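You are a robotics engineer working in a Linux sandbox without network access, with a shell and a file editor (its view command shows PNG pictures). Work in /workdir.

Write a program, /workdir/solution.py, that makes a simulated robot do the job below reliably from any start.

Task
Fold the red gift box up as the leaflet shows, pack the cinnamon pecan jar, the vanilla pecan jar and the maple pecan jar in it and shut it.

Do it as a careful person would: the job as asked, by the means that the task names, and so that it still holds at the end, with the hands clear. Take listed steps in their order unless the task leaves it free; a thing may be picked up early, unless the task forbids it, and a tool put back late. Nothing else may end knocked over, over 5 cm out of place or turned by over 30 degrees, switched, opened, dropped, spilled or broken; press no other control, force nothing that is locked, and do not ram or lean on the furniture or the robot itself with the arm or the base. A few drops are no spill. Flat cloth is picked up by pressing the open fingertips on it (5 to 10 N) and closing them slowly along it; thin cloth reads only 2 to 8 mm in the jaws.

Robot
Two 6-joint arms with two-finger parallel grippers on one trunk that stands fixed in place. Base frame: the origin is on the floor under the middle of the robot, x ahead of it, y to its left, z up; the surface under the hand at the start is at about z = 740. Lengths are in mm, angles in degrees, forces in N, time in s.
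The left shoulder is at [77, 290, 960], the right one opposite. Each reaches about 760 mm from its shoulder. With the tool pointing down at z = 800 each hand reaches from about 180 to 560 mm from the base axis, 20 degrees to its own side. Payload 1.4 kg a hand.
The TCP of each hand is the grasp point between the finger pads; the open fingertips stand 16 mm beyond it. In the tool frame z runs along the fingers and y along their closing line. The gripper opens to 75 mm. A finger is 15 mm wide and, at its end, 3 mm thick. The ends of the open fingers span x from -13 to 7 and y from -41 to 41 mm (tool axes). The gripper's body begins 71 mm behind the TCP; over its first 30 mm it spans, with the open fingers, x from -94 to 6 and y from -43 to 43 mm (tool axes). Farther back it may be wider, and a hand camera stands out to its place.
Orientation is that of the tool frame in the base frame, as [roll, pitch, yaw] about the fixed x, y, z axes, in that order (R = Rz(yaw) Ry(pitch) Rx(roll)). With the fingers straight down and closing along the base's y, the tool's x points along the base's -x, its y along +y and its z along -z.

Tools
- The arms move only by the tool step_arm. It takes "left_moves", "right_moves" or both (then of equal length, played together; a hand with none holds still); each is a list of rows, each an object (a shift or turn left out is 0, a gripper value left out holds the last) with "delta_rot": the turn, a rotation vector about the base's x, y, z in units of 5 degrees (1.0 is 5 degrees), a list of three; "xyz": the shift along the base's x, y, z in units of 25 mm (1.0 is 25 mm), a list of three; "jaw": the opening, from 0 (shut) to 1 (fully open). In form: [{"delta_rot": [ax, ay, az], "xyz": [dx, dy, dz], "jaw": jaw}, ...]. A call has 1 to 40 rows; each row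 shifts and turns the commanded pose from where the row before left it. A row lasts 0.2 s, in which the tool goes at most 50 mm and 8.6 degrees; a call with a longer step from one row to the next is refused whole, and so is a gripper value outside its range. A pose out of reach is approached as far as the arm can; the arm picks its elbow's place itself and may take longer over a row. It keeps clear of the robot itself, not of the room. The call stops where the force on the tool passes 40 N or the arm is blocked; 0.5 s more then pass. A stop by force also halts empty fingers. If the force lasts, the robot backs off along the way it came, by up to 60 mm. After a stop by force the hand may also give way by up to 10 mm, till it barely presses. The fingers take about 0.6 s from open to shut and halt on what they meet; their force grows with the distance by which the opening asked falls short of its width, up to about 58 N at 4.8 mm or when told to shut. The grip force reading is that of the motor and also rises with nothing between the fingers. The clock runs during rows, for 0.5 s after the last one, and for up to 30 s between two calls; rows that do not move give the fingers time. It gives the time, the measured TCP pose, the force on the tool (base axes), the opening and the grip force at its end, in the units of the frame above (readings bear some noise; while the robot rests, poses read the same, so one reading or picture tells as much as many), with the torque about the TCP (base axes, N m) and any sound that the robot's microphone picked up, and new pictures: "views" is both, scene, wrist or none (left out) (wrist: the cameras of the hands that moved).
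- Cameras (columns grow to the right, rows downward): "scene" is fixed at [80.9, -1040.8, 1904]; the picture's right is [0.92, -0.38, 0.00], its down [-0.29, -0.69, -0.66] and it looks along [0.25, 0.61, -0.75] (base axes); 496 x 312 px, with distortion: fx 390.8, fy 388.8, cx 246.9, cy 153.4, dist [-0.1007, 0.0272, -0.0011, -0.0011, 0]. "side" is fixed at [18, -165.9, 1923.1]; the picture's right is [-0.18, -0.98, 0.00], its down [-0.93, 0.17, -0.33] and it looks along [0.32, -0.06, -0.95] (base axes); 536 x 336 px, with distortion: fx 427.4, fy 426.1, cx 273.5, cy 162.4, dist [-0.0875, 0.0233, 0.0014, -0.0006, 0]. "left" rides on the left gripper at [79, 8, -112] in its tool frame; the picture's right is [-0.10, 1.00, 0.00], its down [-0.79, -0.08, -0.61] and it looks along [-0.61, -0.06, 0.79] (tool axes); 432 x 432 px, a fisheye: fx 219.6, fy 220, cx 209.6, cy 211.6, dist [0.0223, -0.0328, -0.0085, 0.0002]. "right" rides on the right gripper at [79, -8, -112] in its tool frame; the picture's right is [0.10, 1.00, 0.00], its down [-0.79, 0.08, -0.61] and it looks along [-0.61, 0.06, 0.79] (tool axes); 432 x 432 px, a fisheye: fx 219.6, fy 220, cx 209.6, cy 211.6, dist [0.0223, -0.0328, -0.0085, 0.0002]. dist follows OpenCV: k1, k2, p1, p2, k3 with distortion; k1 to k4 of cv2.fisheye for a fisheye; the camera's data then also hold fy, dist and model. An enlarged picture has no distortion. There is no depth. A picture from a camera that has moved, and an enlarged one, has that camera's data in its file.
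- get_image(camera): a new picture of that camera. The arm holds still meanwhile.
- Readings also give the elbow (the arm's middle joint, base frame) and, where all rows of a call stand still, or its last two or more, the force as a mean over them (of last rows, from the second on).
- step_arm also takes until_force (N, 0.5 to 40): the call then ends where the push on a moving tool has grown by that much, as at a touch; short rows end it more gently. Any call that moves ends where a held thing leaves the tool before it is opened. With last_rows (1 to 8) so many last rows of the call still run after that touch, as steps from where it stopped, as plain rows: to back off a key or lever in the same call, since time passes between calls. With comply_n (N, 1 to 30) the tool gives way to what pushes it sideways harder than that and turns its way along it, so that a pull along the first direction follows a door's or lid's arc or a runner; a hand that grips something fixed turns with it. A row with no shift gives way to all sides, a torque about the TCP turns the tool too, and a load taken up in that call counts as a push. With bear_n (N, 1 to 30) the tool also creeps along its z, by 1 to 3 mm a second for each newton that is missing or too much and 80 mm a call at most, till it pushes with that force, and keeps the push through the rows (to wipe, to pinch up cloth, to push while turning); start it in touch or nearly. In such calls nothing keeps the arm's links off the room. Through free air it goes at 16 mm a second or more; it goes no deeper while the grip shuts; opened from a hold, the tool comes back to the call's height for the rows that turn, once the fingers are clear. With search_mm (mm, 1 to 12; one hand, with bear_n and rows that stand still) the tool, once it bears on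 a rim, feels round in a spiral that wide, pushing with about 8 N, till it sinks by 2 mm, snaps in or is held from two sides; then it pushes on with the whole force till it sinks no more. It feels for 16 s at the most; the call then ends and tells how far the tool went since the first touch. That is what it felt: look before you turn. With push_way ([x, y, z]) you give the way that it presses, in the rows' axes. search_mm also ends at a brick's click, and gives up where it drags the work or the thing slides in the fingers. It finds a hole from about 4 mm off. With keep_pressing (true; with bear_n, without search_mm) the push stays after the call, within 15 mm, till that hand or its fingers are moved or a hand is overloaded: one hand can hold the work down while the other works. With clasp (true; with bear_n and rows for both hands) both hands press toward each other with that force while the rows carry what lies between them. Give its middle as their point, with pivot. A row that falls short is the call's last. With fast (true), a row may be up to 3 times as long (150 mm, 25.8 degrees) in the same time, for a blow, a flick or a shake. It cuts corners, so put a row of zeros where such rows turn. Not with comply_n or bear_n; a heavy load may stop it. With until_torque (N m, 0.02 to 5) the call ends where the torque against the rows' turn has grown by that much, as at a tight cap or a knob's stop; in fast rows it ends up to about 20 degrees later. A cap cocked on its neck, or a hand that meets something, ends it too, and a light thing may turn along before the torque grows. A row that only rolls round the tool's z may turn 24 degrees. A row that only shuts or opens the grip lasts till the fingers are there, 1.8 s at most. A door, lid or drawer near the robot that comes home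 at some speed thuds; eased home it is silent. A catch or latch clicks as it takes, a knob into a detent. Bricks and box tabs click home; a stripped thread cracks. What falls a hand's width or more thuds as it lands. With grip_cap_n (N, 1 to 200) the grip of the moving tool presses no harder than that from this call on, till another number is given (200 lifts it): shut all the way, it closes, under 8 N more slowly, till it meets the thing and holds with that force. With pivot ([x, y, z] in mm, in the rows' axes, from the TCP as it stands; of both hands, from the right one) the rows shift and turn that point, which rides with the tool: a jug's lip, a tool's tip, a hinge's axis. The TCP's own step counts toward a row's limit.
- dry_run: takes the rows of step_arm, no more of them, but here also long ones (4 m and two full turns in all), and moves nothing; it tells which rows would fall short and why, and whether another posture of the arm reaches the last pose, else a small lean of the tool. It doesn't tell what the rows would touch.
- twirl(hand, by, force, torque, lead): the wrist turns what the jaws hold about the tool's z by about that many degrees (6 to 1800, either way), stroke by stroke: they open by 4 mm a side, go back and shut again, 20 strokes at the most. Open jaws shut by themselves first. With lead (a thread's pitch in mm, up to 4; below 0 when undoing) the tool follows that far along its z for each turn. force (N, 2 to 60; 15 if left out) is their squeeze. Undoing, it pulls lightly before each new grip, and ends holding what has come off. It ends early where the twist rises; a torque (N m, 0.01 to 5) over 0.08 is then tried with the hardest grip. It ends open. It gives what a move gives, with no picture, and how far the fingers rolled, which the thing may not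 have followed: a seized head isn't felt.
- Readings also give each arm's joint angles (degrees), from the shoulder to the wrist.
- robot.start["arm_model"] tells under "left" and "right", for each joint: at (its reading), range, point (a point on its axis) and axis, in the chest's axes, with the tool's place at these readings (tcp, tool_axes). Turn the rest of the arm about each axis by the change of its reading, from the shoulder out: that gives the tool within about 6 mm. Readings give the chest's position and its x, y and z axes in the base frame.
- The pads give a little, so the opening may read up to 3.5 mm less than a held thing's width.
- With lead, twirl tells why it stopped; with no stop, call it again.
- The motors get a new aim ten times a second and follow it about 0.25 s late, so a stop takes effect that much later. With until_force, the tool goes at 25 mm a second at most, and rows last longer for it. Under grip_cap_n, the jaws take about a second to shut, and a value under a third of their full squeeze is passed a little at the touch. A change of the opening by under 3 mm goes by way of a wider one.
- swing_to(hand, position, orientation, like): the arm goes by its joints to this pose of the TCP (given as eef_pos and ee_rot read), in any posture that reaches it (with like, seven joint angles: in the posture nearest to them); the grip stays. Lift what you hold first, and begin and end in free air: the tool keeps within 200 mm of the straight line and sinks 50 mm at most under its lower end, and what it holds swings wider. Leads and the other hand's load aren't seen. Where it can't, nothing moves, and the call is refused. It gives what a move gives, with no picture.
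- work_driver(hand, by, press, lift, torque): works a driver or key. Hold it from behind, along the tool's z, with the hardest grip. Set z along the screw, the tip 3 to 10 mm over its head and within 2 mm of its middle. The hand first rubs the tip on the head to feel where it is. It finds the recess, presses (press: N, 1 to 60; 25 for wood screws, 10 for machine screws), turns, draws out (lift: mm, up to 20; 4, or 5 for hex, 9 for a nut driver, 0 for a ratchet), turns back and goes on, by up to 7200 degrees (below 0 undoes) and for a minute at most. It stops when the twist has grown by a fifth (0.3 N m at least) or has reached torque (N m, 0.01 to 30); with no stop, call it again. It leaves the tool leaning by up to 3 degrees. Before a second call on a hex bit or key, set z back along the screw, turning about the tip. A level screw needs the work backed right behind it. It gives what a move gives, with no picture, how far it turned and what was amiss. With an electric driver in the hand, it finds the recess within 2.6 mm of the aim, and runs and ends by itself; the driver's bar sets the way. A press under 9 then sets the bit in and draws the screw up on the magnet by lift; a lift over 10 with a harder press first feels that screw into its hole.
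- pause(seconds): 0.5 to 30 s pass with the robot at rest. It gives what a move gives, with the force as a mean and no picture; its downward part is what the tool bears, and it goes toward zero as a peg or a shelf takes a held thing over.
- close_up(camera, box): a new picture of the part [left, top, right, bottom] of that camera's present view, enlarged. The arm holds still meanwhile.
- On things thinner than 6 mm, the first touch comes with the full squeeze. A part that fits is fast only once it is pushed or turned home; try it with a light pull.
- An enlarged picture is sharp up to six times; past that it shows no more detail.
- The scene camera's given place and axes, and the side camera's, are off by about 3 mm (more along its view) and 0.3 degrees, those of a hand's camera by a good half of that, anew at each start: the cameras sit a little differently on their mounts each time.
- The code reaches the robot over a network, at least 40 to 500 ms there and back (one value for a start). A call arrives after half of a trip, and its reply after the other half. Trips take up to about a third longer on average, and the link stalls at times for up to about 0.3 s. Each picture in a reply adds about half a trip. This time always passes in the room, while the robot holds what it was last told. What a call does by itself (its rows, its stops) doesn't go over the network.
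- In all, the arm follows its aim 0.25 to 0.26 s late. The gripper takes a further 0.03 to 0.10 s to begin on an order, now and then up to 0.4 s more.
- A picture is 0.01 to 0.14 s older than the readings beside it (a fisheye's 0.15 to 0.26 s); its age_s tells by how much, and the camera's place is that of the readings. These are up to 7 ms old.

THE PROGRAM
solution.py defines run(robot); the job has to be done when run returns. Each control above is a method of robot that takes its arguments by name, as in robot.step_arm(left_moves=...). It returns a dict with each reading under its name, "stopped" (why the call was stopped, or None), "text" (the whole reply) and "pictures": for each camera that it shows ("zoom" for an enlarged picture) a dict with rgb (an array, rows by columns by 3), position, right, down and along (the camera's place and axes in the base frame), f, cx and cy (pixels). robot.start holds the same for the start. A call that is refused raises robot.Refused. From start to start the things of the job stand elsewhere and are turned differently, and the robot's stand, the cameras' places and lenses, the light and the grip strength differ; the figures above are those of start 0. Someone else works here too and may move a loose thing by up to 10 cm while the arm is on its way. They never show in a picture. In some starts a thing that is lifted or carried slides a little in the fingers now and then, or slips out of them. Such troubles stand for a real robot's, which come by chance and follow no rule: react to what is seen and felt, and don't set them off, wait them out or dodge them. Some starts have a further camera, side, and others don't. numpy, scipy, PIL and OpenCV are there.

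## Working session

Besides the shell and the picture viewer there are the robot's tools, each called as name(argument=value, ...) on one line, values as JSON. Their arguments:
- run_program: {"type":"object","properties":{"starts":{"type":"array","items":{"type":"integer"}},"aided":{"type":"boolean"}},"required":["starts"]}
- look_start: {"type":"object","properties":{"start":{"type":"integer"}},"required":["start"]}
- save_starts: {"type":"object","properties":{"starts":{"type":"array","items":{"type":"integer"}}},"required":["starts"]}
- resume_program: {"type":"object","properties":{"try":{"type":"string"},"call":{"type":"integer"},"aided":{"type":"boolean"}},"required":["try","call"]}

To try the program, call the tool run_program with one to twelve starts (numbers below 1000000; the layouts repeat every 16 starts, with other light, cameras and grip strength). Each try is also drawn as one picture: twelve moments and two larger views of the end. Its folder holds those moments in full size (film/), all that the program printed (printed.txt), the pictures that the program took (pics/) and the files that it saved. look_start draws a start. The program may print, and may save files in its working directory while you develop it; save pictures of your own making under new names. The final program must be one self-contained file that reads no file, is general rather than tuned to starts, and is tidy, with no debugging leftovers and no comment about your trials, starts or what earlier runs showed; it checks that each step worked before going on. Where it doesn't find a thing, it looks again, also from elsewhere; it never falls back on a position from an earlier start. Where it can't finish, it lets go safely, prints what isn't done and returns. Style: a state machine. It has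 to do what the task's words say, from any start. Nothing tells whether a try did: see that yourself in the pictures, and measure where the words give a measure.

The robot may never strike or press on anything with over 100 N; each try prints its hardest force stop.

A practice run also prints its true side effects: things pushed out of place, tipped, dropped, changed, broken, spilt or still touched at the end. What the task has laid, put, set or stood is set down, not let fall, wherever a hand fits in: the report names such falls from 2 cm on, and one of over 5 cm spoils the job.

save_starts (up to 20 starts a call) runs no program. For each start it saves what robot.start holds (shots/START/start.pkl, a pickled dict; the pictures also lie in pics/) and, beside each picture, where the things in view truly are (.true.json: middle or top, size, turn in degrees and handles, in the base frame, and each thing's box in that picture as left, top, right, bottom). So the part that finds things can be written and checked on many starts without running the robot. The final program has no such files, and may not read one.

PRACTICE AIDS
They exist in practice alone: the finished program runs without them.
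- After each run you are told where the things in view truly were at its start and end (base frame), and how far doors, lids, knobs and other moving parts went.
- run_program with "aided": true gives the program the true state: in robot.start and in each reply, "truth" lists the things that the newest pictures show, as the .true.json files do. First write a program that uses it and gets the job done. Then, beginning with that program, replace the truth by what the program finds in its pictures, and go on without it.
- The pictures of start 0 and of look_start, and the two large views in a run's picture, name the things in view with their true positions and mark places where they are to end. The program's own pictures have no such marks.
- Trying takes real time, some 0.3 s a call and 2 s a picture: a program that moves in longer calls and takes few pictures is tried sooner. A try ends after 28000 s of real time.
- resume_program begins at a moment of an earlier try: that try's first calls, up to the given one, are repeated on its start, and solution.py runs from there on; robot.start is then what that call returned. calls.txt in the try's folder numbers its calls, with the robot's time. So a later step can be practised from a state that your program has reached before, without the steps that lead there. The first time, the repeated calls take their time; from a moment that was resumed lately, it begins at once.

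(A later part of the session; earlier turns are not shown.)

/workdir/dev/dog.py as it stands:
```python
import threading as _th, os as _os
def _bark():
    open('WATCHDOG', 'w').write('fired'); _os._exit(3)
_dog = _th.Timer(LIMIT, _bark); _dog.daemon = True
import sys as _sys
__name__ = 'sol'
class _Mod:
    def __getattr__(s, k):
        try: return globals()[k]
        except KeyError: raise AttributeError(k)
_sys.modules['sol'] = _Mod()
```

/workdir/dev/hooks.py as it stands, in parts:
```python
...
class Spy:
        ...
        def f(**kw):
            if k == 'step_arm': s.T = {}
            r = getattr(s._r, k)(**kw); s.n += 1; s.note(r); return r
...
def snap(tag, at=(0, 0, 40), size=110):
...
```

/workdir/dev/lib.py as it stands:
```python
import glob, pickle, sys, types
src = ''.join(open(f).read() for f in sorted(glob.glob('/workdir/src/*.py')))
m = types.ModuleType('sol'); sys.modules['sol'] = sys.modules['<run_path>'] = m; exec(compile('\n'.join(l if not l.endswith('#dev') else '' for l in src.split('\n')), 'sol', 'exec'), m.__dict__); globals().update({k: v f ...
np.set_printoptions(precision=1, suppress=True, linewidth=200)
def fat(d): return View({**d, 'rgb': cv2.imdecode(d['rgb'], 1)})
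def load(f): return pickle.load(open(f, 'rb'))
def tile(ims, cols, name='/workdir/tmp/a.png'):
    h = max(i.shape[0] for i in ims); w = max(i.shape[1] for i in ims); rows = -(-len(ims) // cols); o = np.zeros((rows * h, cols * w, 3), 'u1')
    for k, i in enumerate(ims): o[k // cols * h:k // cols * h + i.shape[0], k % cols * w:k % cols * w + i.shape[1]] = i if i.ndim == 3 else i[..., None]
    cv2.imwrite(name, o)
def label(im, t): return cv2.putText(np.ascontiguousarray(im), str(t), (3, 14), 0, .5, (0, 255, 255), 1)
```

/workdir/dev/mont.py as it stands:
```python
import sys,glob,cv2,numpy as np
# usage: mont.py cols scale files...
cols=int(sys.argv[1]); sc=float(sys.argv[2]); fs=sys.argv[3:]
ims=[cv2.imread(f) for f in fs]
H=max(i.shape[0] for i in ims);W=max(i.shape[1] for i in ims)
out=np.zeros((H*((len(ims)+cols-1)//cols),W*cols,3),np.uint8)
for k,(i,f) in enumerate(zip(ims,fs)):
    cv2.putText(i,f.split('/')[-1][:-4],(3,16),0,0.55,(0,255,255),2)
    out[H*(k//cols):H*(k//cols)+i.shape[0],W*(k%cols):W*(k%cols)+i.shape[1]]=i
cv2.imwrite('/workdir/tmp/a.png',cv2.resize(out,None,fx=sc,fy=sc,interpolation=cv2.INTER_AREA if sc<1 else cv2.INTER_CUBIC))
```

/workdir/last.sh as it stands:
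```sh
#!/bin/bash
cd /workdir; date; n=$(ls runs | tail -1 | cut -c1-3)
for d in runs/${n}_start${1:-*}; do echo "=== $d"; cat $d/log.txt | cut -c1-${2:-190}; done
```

```bash
cd /workdir; ./last.sh | grep -v "press .* clicks" | head -50
```

```text
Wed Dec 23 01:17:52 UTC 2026
=== runs/072_start9
# 281 lock_sides t=462 real=1
  284 aim  err 5,-2,-1 R165/0.94(0,0,-2) L219/0.98(1,1,-2) 
  289 grip right back ear | R 98,-99,29 e 1,1,1 F 1,1,2 o2.0
  292 grip left back ear | L 58,100,51 e 1,0,2 F -2,1,0 o1.9
  298 look 421,2,-3 err 6,-4,1 L125/0.99(0,0,2) R276/0.95(3,1,1) 
  305 grip right ears | R 3,-99,18 e 1,1,4 F -4,-4,8 o2.2
  308 look 422,2,-2 err 6,-5,2 L166/0.99(0,0,-1) feL=90/84
  316 roll0 | L 20,226,73 e 0,0,0 F -2,-1,2 o0.0 | R 2,-98,18 e 1,1,4 F -2,-2,9 o2.1
     true 416,7,-4,0 back=91 beR=89 front=77 feR=89 innerL=18 innerR=16 outerL=33 outerR=38 topL=0 topR=-1 wingR=1
  321 roll90 | L 24,80,64 e 4,1,6 F -3,3,4 o58.9 | R 2,-98,18 e 1,1,4 F -2,0,8 o2.1
     true 416,7,-4,0 beL=92 beR=89 feL=91 feR=89 innerL=62 innerR=16 outerL=90 outerR=38 topL=22 topR=-1 wingL=0
  326 roll180 | L 23,97,25 e 3,-2,3 F 1,1,3 o12.1 | R 2,-98,18 e 1,1,4 F -2,0,6 o2.1
     true 417,7,-4,0 beL=90 beR=89 feL=90 feR=88 innerL=124 innerR=16 outerL=90 outerR=38 topL=52 topR=-1 wingL=0
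  331 press | L 21,99,20 e 1,0,2 F -2,0,17 o11.1 | R 3,-98,18 e 2,1,4 F -1,-1,5 o2.2
     true 418,7,-4,0 beL=90 beR=89 feL=90 feR=88 innerL=123 innerR=16 outerL=90 outerR=38 topL=53 topR=-1 wingL=-1
  336 press | L 20,99,18 e 0,-1,0 F 0,0,15 o11.0 | R 3,-98,18 e 2,1,4 F -1,0,6 o2.2
     true 418,7,-4,0 beL=90 beR=89 feL=90 feR=88 innerL=123 innerR=16 outerL=90 outerR=38 topL=54 topR=-1 wingL=-2
  341 press | L 19,99,15 e -1,-1,-2 F 4,-2,10 o10.6 | R 3,-98,18 e 2,1,4 F -2,-1,7 o2.2
     true 418,7,-4,0 beL=90 beR=89 feL=90 feR=89 innerL=122 innerR=16 outerL=90 outerR=38 topL=55 topR=-1 wingL=-2
  346 press | L 11,100,10 e -9,1,-8 F 4,-1,10 o11.0 | R 3,-98,18 e 2,1,4 F -2,-1,4 o2.2
     true 416,7,-3,0 beL=90 beR=90 feL=90 feR=90 innerL=122 innerR=16 outerL=90 outerR=38 topL=55 topR=-1 wingL=-2
  351 press | L 10,100,9 e -10,1,-9 F 7,-2,13 o10.5 | R 3,-98,18 e 2,1,4 F -2,0,6 o2.2
     true 416,7,-3,0 beL=90 beR=90 feL=90 feR=90 innerL=121 innerR=16 outerL=90 outerR=38 topL=57 topR=-1 wingL=-2
  358 look 289,219,-37 err 6,-2,-1 L179/0.98(-3,-4,2) R182/0.79(-1,4,0) back=42/43 outerL=76/50 innerL=74/101 feL=90/84 beL=91/80 outerR=16 innerR=14
# 358 lock_sides t=545 real=194
  miss right [251.1 121.5 876.8 -25.8 -33.6 -37.5  30.    0.    0.    0. ] [ 76.9  67.7  24.3  87.9 128.4 118. ]
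  !! locking the side walls: the right hand cannot reach
# 358 lock_sides t=545 real=194
  361 trouble | L 129,30,228 e -1,-4,3 F -2,-1,-1 o74.9 | R 327,-226,228 e -4,2,3 F -2,-1,-1 o75.1
# END stopped t=545 real=200 cpu=2
```

```bash
cd /workdir; d=runs/072_start9; python3 dev/mont.py 4 0.8 $d/*roll90_s*.jpg $d/*roll90_L.jpg $d/*roll90_R.jpg $d/*roll180_s*.jpg $d/*roll180_L.jpg $d/*roll180_R.jpg
```

```text
(no output)
```

View /workdir/tmp/a.png

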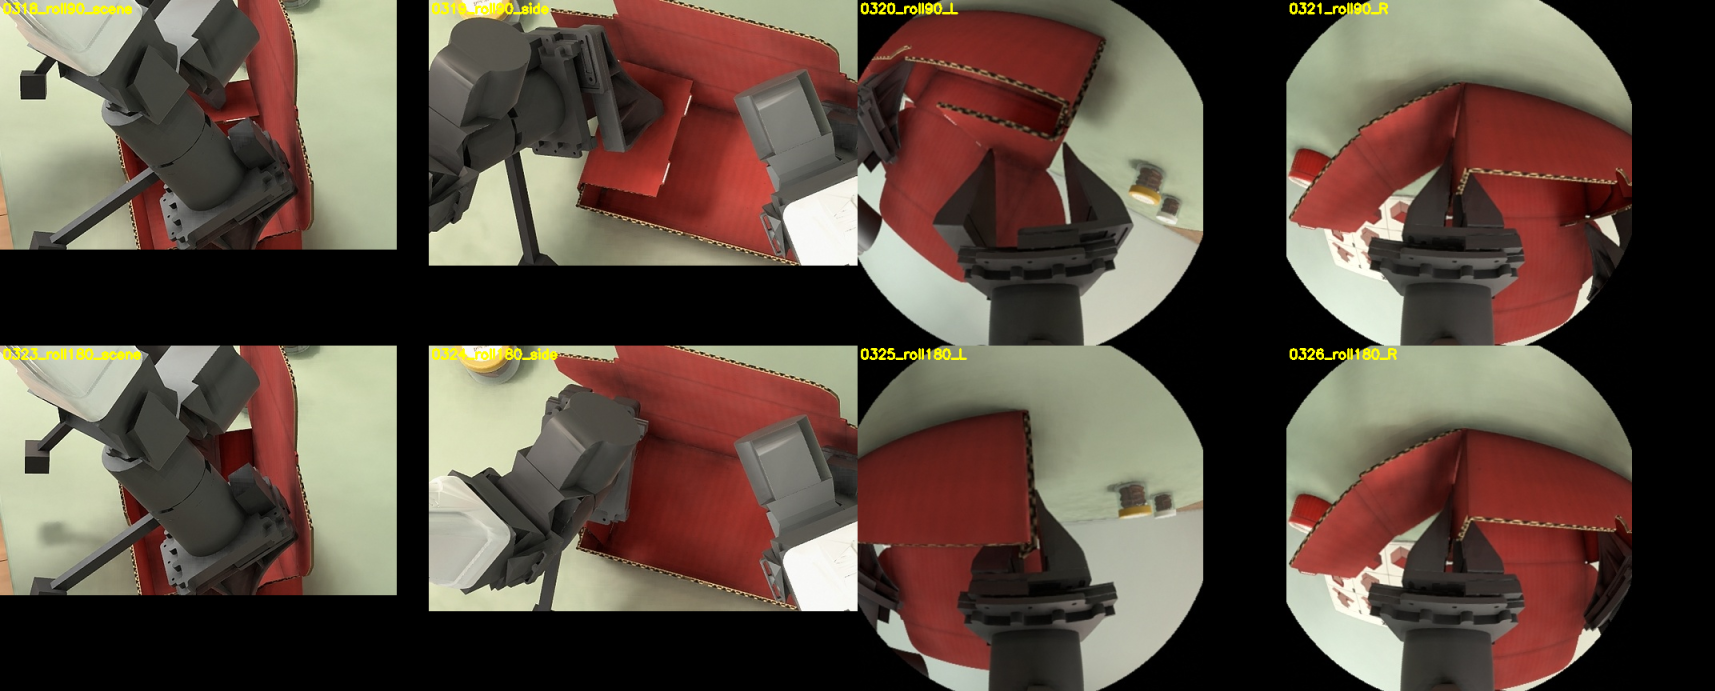

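```bash
cd /workdir
ls runs/045_start9 runs/043_start9 | grep -i roll | tr '\n' ' '; cat > tmp/t.py <<'E'
import sys; sys.path.insert(0,'dev')
from lib import *
fs=sorted(glob.glob('runs/072_start9/*press_L.jpg'))
tile([label(cv2.resize(cv2.imread(f)[150:330,130:310],None,fx=2.4,fy=2.4,interpolation=cv2.INTER_CUBIC),f[-16:]) for f in fs[::2]],3)
E
python3 tmp/t.py
```

```text
266_rollL90.pkl 266_rollL90_side.png 273_rollL179.pkl 273_rollL179_side.png 275_rollL180.pkl 275_rollL180_side.png 278_rollL180.pkl 278_rollL180_side.png 280_rollL180.pkl 280_rollL180_side.png 282_rollL180.pkl 282_rollL180_side.png 284_rollL180.pkl 284_rollL180_side.png 286_rollL180.pkl 286_rollL180_side.png 288_rollL181.pkl 288_rollL181_side.png rolled.pkl 272_rollL179.pkl 272_rollL179_side.png 275_rollL180.pkl 275_rollL180_side.png 277_rollL180.pkl 277_rollL180_side.png 279_rollL180.pkl 279_rollL180_side.png 290_rollR179.pkl 290_rollR179_scene.png 292_rollR180.pkl 292_rollR180_scene.png 294_rollR180.pkl 294_rollR180_scene.png 296_rollR180.pkl 296_rollR180_scene.png 
```

View /workdir/tmp/a.png

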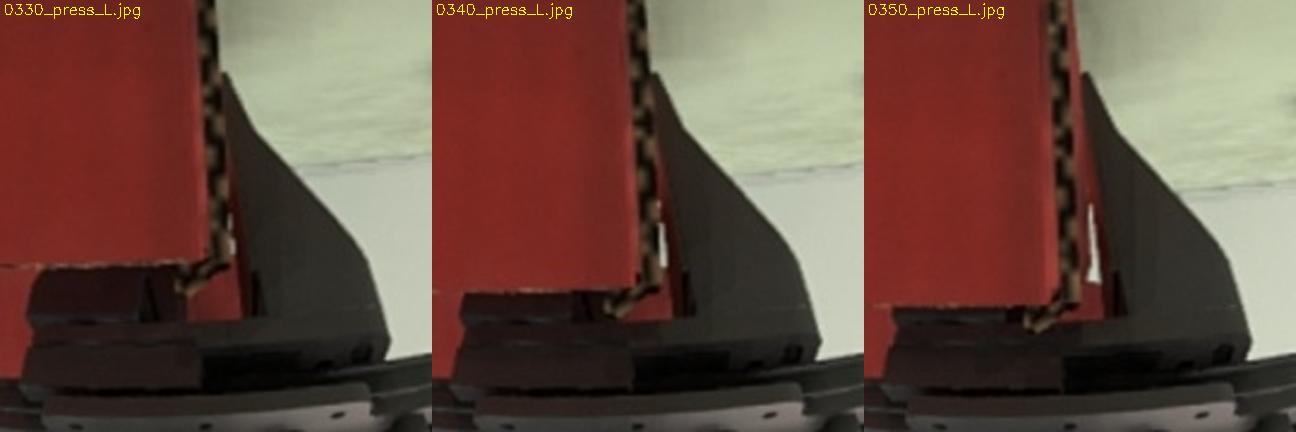

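```bash
cd /workdir && wc -l src/*.py && cat build.sh && cat src/a_geometry.py src/b_box.py
```

```text
  107 src/a_geometry.py
  158 src/b_box.py
  206 src/c_vision.py
  117 src/d_table.py
  271 src/e_rig.py
  309 src/f_fold.py
  126 src/g_jars.py
  129 src/h_lid.py
  317 src/i_job.py
 1740 total
#!/bin/bash
# build.sh final | build.sh SECONDS [UNTIL state] [SAVED run/sNNN] [max troubles]
cd /workdir
if [ "$1" = final ]; then cat src/*.py | grep -v '#dev$' > solution.py
else (sed "s/LIMIT/$1/" dev/dog.py; cat src/*.py; echo "UNTIL, SAVED, TROUBLES = '$2', '$3', ${4:-3}"; cat dev/hooks.py) > solution.py; fi
python3 -m py_compile solution.py; date
"""Folds the red gift box from its flat blank, packs the three pecan jars in it and shuts it.

The hand cameras match a model of the folding blank to the box's outline. That gives the box's
place, the angle of each crease and the true place of each hand. Card springs back, so every
crease is bent well past the angle at which it is to stay. Units: mm, degrees, N.
"""
import copy
import itertools
import re
from collections import Counter, namedtuple

import cv2
import numpy as np
from scipy.optimize import minimize


# ---------------------------------------------------------------- geometry

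def vec(*values):
    return np.array(values, float)


UP = vec(0, 0, 1)
ZERO = vec(0, 0, 0)
DOWN = np.diag([-1.0, 1.0, -1.0])
TABLE = 740.0


def rotation(turn):
    """The matrix of a rotation vector."""
    return cv2.Rodrigues(np.radians(np.asarray(turn, float)))[0]


def turn_of(matrix):
    """The rotation vector of a matrix."""
    axis = vec(matrix[2, 1] - matrix[1, 2], matrix[0, 2] - matrix[2, 0], matrix[1, 0] - matrix[0, 1])
    size = np.linalg.norm(axis) + 1e-12
    return axis / size * np.degrees(np.arctan2(size, np.trace(matrix) - 1))


def rx(angle):
    return rotation((angle, 0, 0))


def ry(angle):
    return rotation((0, angle, 0))


def rz(angle):
    return rotation((0, 0, angle))


def cos_sin(angle):
    return np.cos(np.radians(angle)), np.sin(np.radians(angle))


def unit(v):
    return v / (np.linalg.norm(v, axis=-1, keepdims=True) + 1e-12)


def wrap(angle):
    return (angle + 180) % 360 - 180


def arc(*angles, step=7.5):
    """Angles that lead through the given ones in small steps."""
    return [a for start, end in zip(angles, angles[1:])
            for a in np.linspace(start, end, int(abs(end - start) / step) + 2)[1:]]


class Arm:
    """The kinematics of one arm."""
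    JOINTS = [0, 1, 3, 4, 5, 6]

    def __init__(self, model, chest):
        self.home = np.array(model['at'])[self.JOINTS]
        self.range = np.array(model['range'])[self.JOINTS]
        self.points = np.array(model['point'])[self.JOINTS] + chest
        self.axes = unit(np.array(model['axis'], float)[self.JOINTS])
        self.tcp = np.array(model['tcp']) + chest
        u, _, vt = np.linalg.svd(np.array(model['tool_axes']).T)
        self.tool = u @ vt

    def forward(self, joints):
        """The tool's place and axes, and a point and the direction of each joint's axis."""
        turn, shift, points, axes = np.eye(3), ZERO, [], []
        for point, axis, angle in zip(self.points, self.axes, joints - self.home):
            points.append(turn @ point + shift)
            axes.append(turn @ axis)
            turn = turn @ rotation(axis * angle)
            shift = points[-1] - turn @ point
        return turn @ self.tcp + shift, turn @ self.tool, np.array(points), np.array(axes)

    def inverse(self, position, tool, joints, offsets=0):
        """Joint angles near the given ones for a pose, and by how much they miss it."""
        for _ in range(60):
            place, now, points, axes = self.forward(joints)
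            error = np.r_[position - place, 200 * np.radians(turn_of(tool @ now.T))]
            if np.linalg.norm(error) < 0.05:
                break
            jacobian = np.vstack([np.cross(axes, place - points).T, 200 * axes.T])
            step = np.degrees(np.linalg.solve(jacobian.T @ jacobian + 30 * np.eye(6), jacobian.T @ error))
            step *= min(1, 20 / (np.abs(step).max() + 1e-9))
            joints = np.clip(joints + step, self.range[:, 0] + offsets, self.range[:, 1] + offsets)
        return joints, np.linalg.norm(error)


# ---------------------------------------------------------------- the box

# Blank coordinates: the origin is the middle of the base, x runs toward the lid, y to the left.
Panel = namedtuple('Panel', 'parent hinge outward outline')
HALF_CARD = 1.5


def make_panels():
    def mirrored(half):
        return half + [(x, -y) for x, y in half[::-1]]

    panels = {
        'base': Panel(None, None, None, mirrored([(-56.5, 103.2), (56.5, 103.2)])),
        'front': Panel('base', (-56.5, 0), (-1, 0), mirrored(
            [(-56.5, 100.7), (-121.7, 100.7), (-121.7, 11), (-116.2, 9.5), (-112.2, 5.5), (-110.7, 0.5)])),
        'back': Panel('base', (56.5, 0), (1, 0), mirrored([(56.5, 100.7), (121.7, 100.7)])),
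        'lid': Panel('back', (121.7, 0), (1, 0), mirrored([(121.7, 92.5), (231.6, 92.5)])),
        'flap': Panel('lid', (231.6, 0), (1, 0), mirrored(
            [(231.6, 87.7), (266, 87.7), (275.2, 85.9), (283, 80.7), (288.2, 72.9), (290, 63.7)])),
    }
    ear = [(60, 100), (60, 148), (64, 152), (103.5, 152), (118, 127), (119.5, 100)]
    wing = [(124.5, 92), (125.5, 103), (129, 113), (135, 123), (144, 132), (171, 148), (205, 148), (224.5, 92)]
    outer = [(-56.5, 103.2), (-58, 109), (-58, 168.6), (58, 168.6), (58, 109), (56.5, 103.2)]
    for tag, side in (('L', 1), ('R', -1)):
        for name, parent, crease, outline in (
                ('outer', 'base', 103.2, outer),
                ('top', 'outer' + tag, 168.2, [(-53.7, 168.2), (-53.7, 175.1), (53.7, 175.1), (53.7, 168.2)]),
                ('inner', 'top' + tag, 175.1, [(-53.7, 175.1), (-51, 238.2), (51, 238.2), (53.7, 175.1)]),
                ('front_ear', 'front', 100, [(-x, y) for x, y in ear]),
                ('back_ear', 'back', 100, ear),
                ('wing', 'lid', 92, wing)):
            panels[name + tag] = Panel(parent, (0, side * crease), (0, side), [(x, side * y) for x, y in outline])
    return panels


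PANELS = make_panels()
CREASES = list(PANELS)[1:]


def both(**angles):
    """The same angles for the left and the right crease of each name."""
    return {name + tag: angle for name, angle in angles.items() for tag in 'LR'}


def rest_angle(bent):
    """The angle to which a crease springs back from that bend."""
    return 0.58 * (bent - 13)


def crease_moment(width, angle):
    """The moment in N mm that bends a fresh crease of that width to that angle."""
    return 0.02 * width * min(angle, 5.7 + 0.43 * angle)


def frames(angles):
    """Each panel's turn and shift from blank coordinates to box coordinates (z = 0 on the table)."""
    result = {'base': (np.eye(3), HALF_CARD * UP)}
    for name in CREASES:
        panel = PANELS[name]
        turn, shift = result[panel.parent]
        hinge = vec(*panel.hinge, 0)
        fold = rotation(vec(panel.outward[1], -panel.outward[0], 0) * angles.get(name, 0))
        result[name] = turn @ fold, shift + turn @ (hinge - fold @ hinge)
    return result


def panel_point(name, point, **angles):
    """A point of a panel in box coordinates, with the creases at those angles."""
    turn, shift = frames(angles)[name]
    return turn @ vec(*point) + shift


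class Place:
    """A place and heading on the table."""

    def __init__(self, x, y, yaw):
        self.x, self.y, self.yaw = x, y, yaw
        self.pose = vec(x, y, yaw)
        self.axes = rz(yaw)
        self.origin = vec(x, y, TABLE)

    def world(self, points):
        return np.asarray(points, float) @ self.axes.T + self.origin

    def local(self, points):
        return (np.asarray(points, float) - self.origin) @ self.axes


class Box(Place):
    """Where the box lies and how far each crease is folded."""

    def __init__(self, x, y, yaw, angles=None):
        super().__init__(x, y, yaw)
        self.angles = {**dict.fromkeys(CREASES, 0.0), **(angles or {})}

    def __getitem__(self, crease):
        return self.angles[crease]

    def least(self, name):
        return min(self[name + 'L'], self[name + 'R'])

    def moved(self, pose):
        return Box(*pose, self.angles)

    def folded(self, angles):
        return Box(*self.pose, {**self.angles, **angles})

    def panel_poses(self):
        turns, shifts = zip(*frames(self.angles).values())
        return self.axes @ np.array(turns), self.world(shifts)


def on_panels(poses, panels, points):
    """Blank points, each of its own panel, in the base frame."""
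    return np.einsum('nij,nj->ni', poses[0][panels], points) + poses[1][panels]


def sample_outlines(gap=5.0):
    """Points round every panel, with the panel's number and the outward normal."""
    numbers, points, normals = [], [], []
    for number, panel in enumerate(PANELS.values()):
        corners = np.array(panel.outline, float)
        sense = np.sign(cv2.contourArea(corners.astype('f4'), True))
        for start, end in zip(corners, np.roll(corners, -1, 0)):
            count = int(round(np.linalg.norm(end - start) / gap))
            along = unit(end - start)
            for share in (np.arange(count) + 0.5) / max(count, 1):
                numbers.append(number)
                points.append([*(start + share * (end - start)), 0])
                normals.append([sense * along[1], -sense * along[0], 0])
    return np.array(numbers), np.array(points), np.array(normals)


def draw_panels():
    masks = np.zeros((len(PANELS), 900, 1000), np.uint8)
    for mask, panel in zip(masks, PANELS.values()):
        cv2.fillPoly(mask, [np.round((np.array(panel.outline) + MASK_ORIGIN)[:, ::-1] * 2).astype('i4')], 1)
    return masks.astype(bool)


EDGE_PANEL, EDGE_POINT, EDGE_NORMAL = sample_outlines()
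EDGE_SPLITS = np.flatnonzero(np.diff(EDGE_PANEL)) + 1
MASK_ORIGIN = vec(140, 250)
PANEL_MASKS = draw_panels()


def meets_card(box, eye, rays):
    """Which of the rays from the eye meet a panel."""
    met = np.zeros(len(rays), bool)
    for mask, turn, shift in zip(PANEL_MASKS, *box.panel_poses()):
        start, ways = (eye - shift) @ turn, rays @ turn
        reach = (np.sign(start[2]) * HALF_CARD - start[2]) / (ways[:, 2] + 1e-12)
        spots = (start[:2] + reach[:, None] * ways[:, :2] + MASK_ORIGIN) * 2
        rows, columns = np.clip(np.round(spots), 0, np.array(mask.shape) - 1).astype(int).T
        met |= (reach > 0) & mask[rows, columns]
    return met
```

```bash
cd /workdir && cat src/e_rig.py
```

```text
# ---------------------------------------------------------------- moving the hands

class Trouble(Exception):
    """A step cannot go on as planned."""


Goal = namedtuple('Goal', 'position axes jaw push')
TIP = (0, 0, 16)


def goal(place, hand, point, out=0, back=0, spin=0, jaw=0, on=TIP, push=ZERO):
    """Puts the tool's point `on` at a point of the place; all is mirrored for the right hand.

    The hand leans out to its own side and back toward the robot, and spins about its fingers.
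    """
    mirror = vec(1, hand.side, 1)
    axes = place.axes @ rx(-hand.side * out) @ ry(-back) @ rz(hand.side * spin) @ DOWN
    return Goal(place.world(mirror * point) - axes @ (mirror * on), axes, jaw, place.axes @ (mirror * push))


class Hand:
    """One arm: where it reads, where it truly is and where it was last sent.

    The readings' error is modelled as six joint offsets, a shift and the sag of two wrist joints.
    """
    ERROR_MEAN = np.r_[np.zeros(9), 1, 1.5]
    ERROR_SPREAD = vec(1.5, 1.5, 1.5, 4, 4, 4, 15, 15, 15, 1.5, 1.5)
    JOINT_STIFFNESS = vec(250, 350, 330, 13, 12.5, 10) * 1000

    def __init__(self, name, start):
        self.name, self.tag, self.side = name, name[0].upper(), 1 if name == 'left' else -1
        self.arm = Arm(start['arm_model'][name], start['chest position'])
        self.foot = self.arm.points[0, :2]
        self.errors, self.nudge = np.zeros(11), ZERO
        self.information = np.diag(self.ERROR_SPREAD ** -2.0)
        self.evidence = self.information @ self.ERROR_MEAN
        self.update(start)
        self.command, self.bias = self.reading, np.zeros(6)
        self.goal = Goal(*self.pose(), self.opening, ZERO)

    def update(self, reply):
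        roll, pitch, yaw = reply[self.name + '_ee_rot']
        self.reading = vec(*reply[self.name + '_eef_pos']), rz(yaw) @ ry(pitch) @ rx(roll)
        self.joints = vec(*reply[self.name + '_joint angles'])[Arm.JOINTS]
        self.force = vec(*reply[self.name + '_force'])
        self.opening = reply[self.name + '_opening']

    def wrist_load(self, joints):
        place, axes, points, ways = self.arm.forward(joints)
        weight_at = place + axes @ vec(-44, 0, -130)
        return 0.0069 * (ways[3:5] * np.cross(weight_at - points[3:5], -UP)).sum(1)

    def offsets(self, joints):
        return self.errors[:6] + np.r_[0, 0, 0, self.errors[9:] * self.wrist_load(joints), 0]

    def pose(self):
        """The tool's true place and axes."""
        joints = self.arm.inverse(*self.reading, self.joints)[0]
        read, true = self.arm.forward(joints), self.arm.forward(joints + self.offsets(joints))
        position = self.reading[0] + true[0] - read[0] + self.errors[6:9] + self.nudge
        return position, true[1] @ read[1].T @ self.reading[1]

    def view(self, picture):
        """A picture of this hand's camera, from where the camera truly is."""
        view, (position, axes) = View(picture), self.pose()
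        turn = axes @ self.reading[1].T
        return view.displaced(position + turn @ (view.position - self.reading[0]) - view.position, turn_of(turn))

    def learn(self, believed, found, covariance):
        """Takes in that the camera stood at `found` rather than at `believed`."""
        position, turn = self.pose()[0], turn_of(found.axes @ believed.axes.T)
        seen = found.position + rotation(turn) @ (position - believed.position)
        place, _, points, ways = self.arm.forward(self.joints + self.offsets(self.joints))
        by_joint = np.vstack([np.radians(np.cross(ways, place - points).T), ways.T])
        slopes = np.c_[by_joint, np.eye(6)[:, :3], by_joint[:, 3:5] * self.wrist_load(self.joints)]
        weighted = slopes.T @ np.linalg.inv(np.diag(vec(1, 1, 1, 0.25, 0.25, 0.25) ** 2) + covariance)
        self.information += weighted @ slopes
        self.evidence += weighted @ (np.r_[seen - position + self.nudge, turn] + slopes @ self.errors)
        self.errors = np.linalg.solve(self.information, self.evidence)
        self.nudge = self.nudge + seen - self.pose()[0]
        self.learnt = np.r_[seen - position, turn]  #dev

    def encode(self, target):
        """A goal as numbers that can be blended: place, lean, spin, opening and push."""
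        lean = unit(np.cross(UP, -target.axes[:, 2])) * np.degrees(np.arccos(np.clip(-target.axes[2, 2], -1, 1)))
        upright = rotation(-lean) @ target.axes @ DOWN
        spin = wrap(np.degrees(np.arctan2(upright[1, 0], upright[0, 0])) + 40 * self.side) - 40 * self.side
        return np.r_[target.position, lean[:2], spin, target.jaw, target.push]

    def advance(self, code, joints):
        """Makes the encoded goal this hand's; gives the command's shift and turn, and the joints there."""
        self.goal = Goal(code[:3], rotation((*code[3:5], 0)) @ rz(code[5]) @ DOWN, code[6], code[7:])
        offsets, position = self.offsets(joints), self.goal.position - self.errors[6:9] - self.nudge
        joints, miss = self.arm.inverse(position, self.goal.axes, joints + offsets, offsets)
        joints = joints - self.offsets(joints)
        place, axes, points, ways = self.arm.forward(joints)
        give = np.cross(ways, place + axes @ TIP - points) @ self.goal.push / self.JOINT_STIFFNESS
        place, axes = self.arm.forward(joints + np.degrees(give))[:2]
        before, self.command = self.command, (place + self.bias[:3], rotation(self.bias[3:]) @ axes)
        return self.command[0] - before[0], turn_of(self.command[1] @ before[1].T), joints, miss


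Row = namedtuple('Row', 'leg moves goals')


class Rig:
    """Both hands, moved along paths of true poses, and what they know of the box."""

    def __init__(self, robot):
        self.robot = robot
        self.hands = self.left, self.right = [Hand(name, robot.start) for name in ('left', 'right')]
        self.fixed_cameras = [name for name in ('scene', 'side') if name in robot.start['pictures']]
        self.box = None
        self.clicks = 0

    def other(self, hand):
        return self.right if hand is self.left else self.left

    def plan(self, paths, step, turn):
        """Cuts the paths into rows; nothing is changed if one of them is out of reach."""
        rows, joints = [], {hand: hand.joints for hand in paths}
        before = {hand: (hand.goal, hand.command) for hand in paths}
        for leg, targets in enumerate(zip(*paths.values())):
            starts = np.array([hand.encode(hand.goal) for hand in paths])
            spans = np.array([hand.encode(target) for hand, target in zip(paths, targets)]) - starts
            lengths = [np.linalg.norm(spans[:, k:k + 3], axis=1) / most for k, most in ((0, step), (3, turn), (7, 8))]
            for share in np.linspace(0, 1, max(int(np.max(lengths) + 0.99), 1) + 1)[1:]:
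                changes = {}
                for hand, code in zip(paths, starts + share * spans):
                    *changes[hand], joints[hand], miss = hand.advance(code, joints[hand])
                    if miss > 12:
                        note('miss', hand.name, code, joints[hand])  #dev
                        for each in paths:
                            each.goal, each.command = before[each]
                        raise Trouble(f'the {hand.name} hand cannot reach')
                parts = 1 + int(max(max(np.linalg.norm(shift) / 49, np.linalg.norm(twist) / 8.5)
                                    for shift, twist in changes.values()))
                moves = {hand: {'xyz': (shift / 25 / parts).tolist(), 'delta_rot': (twist / 5 / parts).tolist(),
                                'jaw': float(np.clip(hand.goal.jaw / 75, 0, 1))}
                         for hand, (shift, twist) in changes.items()}
                rows += [Row(leg, moves, {hand: (hand.goal, hand.command) for hand in paths})] * parts
        return rows

    def reaches(self, hand, path):
        """Whether the hand can go along the path without meeting the robot."""
        double = copy.copy(hand)
        try:
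            moves = [row.moves[double] for row in self.plan({double: path}, 200, 45)]
            return 'short by' not in self.robot.dry_run(**{hand.name + '_moves': moves})['text']
        except (Trouble, self.robot.Refused):
            return False

    def go(self, paths, step=35, turn=8, resumes=4, **options):
        """Plays each hand's list of goals, the lists together."""
        legs = max(len(path) for path in paths.values())
        paths = {hand: list(path) + [path[-1]] * (legs - len(path)) for hand, path in paths.items()}
        rows = self.plan(paths, step, turn)
        for first in range(0, len(rows), 40):
            batch = rows[first:first + 40]
            reply = self.robot.step_arm(
                **{hand.name + '_moves': [row.moves[hand] for row in batch] for hand in paths}, **options)
            self.take(reply)
            if not reply['stopped'] and 'out of reach' not in reply['text']:
                continue
            row = batch[min(int(re.search(r'row (\d+)', reply['text'] + ' row 1')[1]), len(batch)) - 1]
            let_slip = 'left the tool' in (reply['stopped'] or '')
            for hand in paths:
                hand.goal, hand.command = row.goals[hand]
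                if reply['stopped']:
                    hand.command = hand.reading
                if not let_slip:
                    hand.goal, hand.bias = Goal(*hand.pose(), hand.goal.jaw, ZERO), np.zeros(6)
            if not (let_slip and resumes):
                raise Trouble(reply['stopped'] or 'out of reach')
            return self.go({hand: path[row.leg:] for hand, path in paths.items()}, step, turn, resumes - 1, **options)

    def take(self, reply):
        for hand in self.hands:
            hand.update(reply)
        self.clicks += sum(line.count('click') for line in reply['text'].split('\n') if 'heard' in line)

    def settle(self, hands):
        """Takes up what the hands rest short of their goals."""
        for _ in range(3):
            paths = {}
            for hand in hands:
                position, axes = hand.pose()
                error = np.r_[hand.goal.position - position, turn_of(hand.goal.axes @ axes.T)]
                if np.abs(error[:3]).max() > 1 or np.abs(error[3:]).max() > 1.5:
                    hand.bias = hand.bias + 0.9 * np.clip(error, -15, 15)
                    paths[hand] = [hand.goal]
            if not paths:
                break
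            self.go(paths)

    def shift(self, hands, by=ZERO, jaw=None, push=None, **options):
        self.go({hand: [Goal(hand.goal.position + by, hand.goal.axes, hand.goal.jaw if jaw is None else jaw,
                             hand.goal.push if push is None else push)] for hand in hands}, **options)

    def travel(self, goals, height):
        """Goes up, over at a height that clears the work, and down."""
        def raised(target):
            lack = TABLE + height - (target.position + target.axes @ TIP)[2]
            return target._replace(position=target.position + max(lack, 0) * UP, push=ZERO)

        self.go({hand: [raised(hand.goal), raised(target), target] for hand, target in goals.items()})

    def land(self, hands, drop, force):
        """Sets the fingertips down by drop and presses with that force."""
        self.shift(hands, -drop * UP, step=6)
        self.shift(hands, push=-min(force, 16) * UP)
        for _ in range(6):
            off = [hand for hand in hands if abs(force - hand.force[2]) > 2.5]
            if not off:
                break
            self.go({hand: [hand.goal._replace(
                position=hand.goal.position + UP * np.clip((hand.force[2] + hand.goal.push[2]) / 2.2, -4, 5),
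                push=-force * UP)] for hand in off})

    def view(self, hand):
        return hand.view(self.robot.get_image(camera=hand.name)['pictures'][hand.name])

    def fixed_views(self):
        return [View(self.robot.get_image(camera=name)['pictures'][name]) for name in self.fixed_cameras]

    def measure(self, hands, views, box, slide, loose=(), view_spread=(3, 1)):
        """Fits the box to the hands' views and corrects the hands by it. Gives None if it does not fit."""
        fit = fit_outline(views, box, spreads(box, slide, loose), [view_spread] * len(views))
        good = [hits > 30 and overlap([view], fit.box) > 0.55 for view, hits in zip(fit.views, fit.hits)]
        for k in np.flatnonzero(good):
            hands[k].learn(views[k], fit.views[k], fit.covariances[k])
        seen(self, hands, views, box, fit, good, slide, loose)  #dev
        return fit.box if any(good) else None

    def aim(self, hands):
        """Brings the hands to their goals as their cameras show the box, which must not have moved."""
        if self.measure(hands, [self.view(hand) for hand in hands], self.box, 0, view_spread=(5, 2)) is None:
            raise Trouble('the box is not where it was')
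        self.shift(hands)
        self.settle(hands)

    def approach(self, goals, height):
        self.travel(goals, height)
        self.aim(list(goals))

    def glance(self, hands, expected):
        """Measures the named creases, and where the box lies, from where the hands are."""
        views = [self.view(hand) for hand in hands]
        box = self.measure(hands, views, rough_angles(views, self.box.folded(expected), expected), 3, expected)
        if box is None:
            raise Trouble('the box is not where it was')
        self.box = box

    def watch(self, expected=None):
        """Raises both hands beside the box and measures where it lies and the named creases."""
        expected = expected or {}
        stand = Place(np.clip(self.box.x, 340, 440), np.clip(self.box.y, -110, 110), 0)
        self.travel({hand: goal(stand, hand, (-10, 165, 225), 25, 12, -90, 75) for hand in self.hands}, 130)
        views = [self.view(hand) for hand in self.hands]
        box = self.box.folded(expected)
        for search in (False, True):
            if search:
                box = search_box(views + self.fixed_views(), box)
            rough = rough_place(views, rough_angles(views, rough_place(views, box, 15), expected), 5)
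            found = self.measure(self.hands, views, rough, 10, expected)
            if found is not None:
                self.box = found
                return views
        raise Trouble('the box is not to be seen')
```

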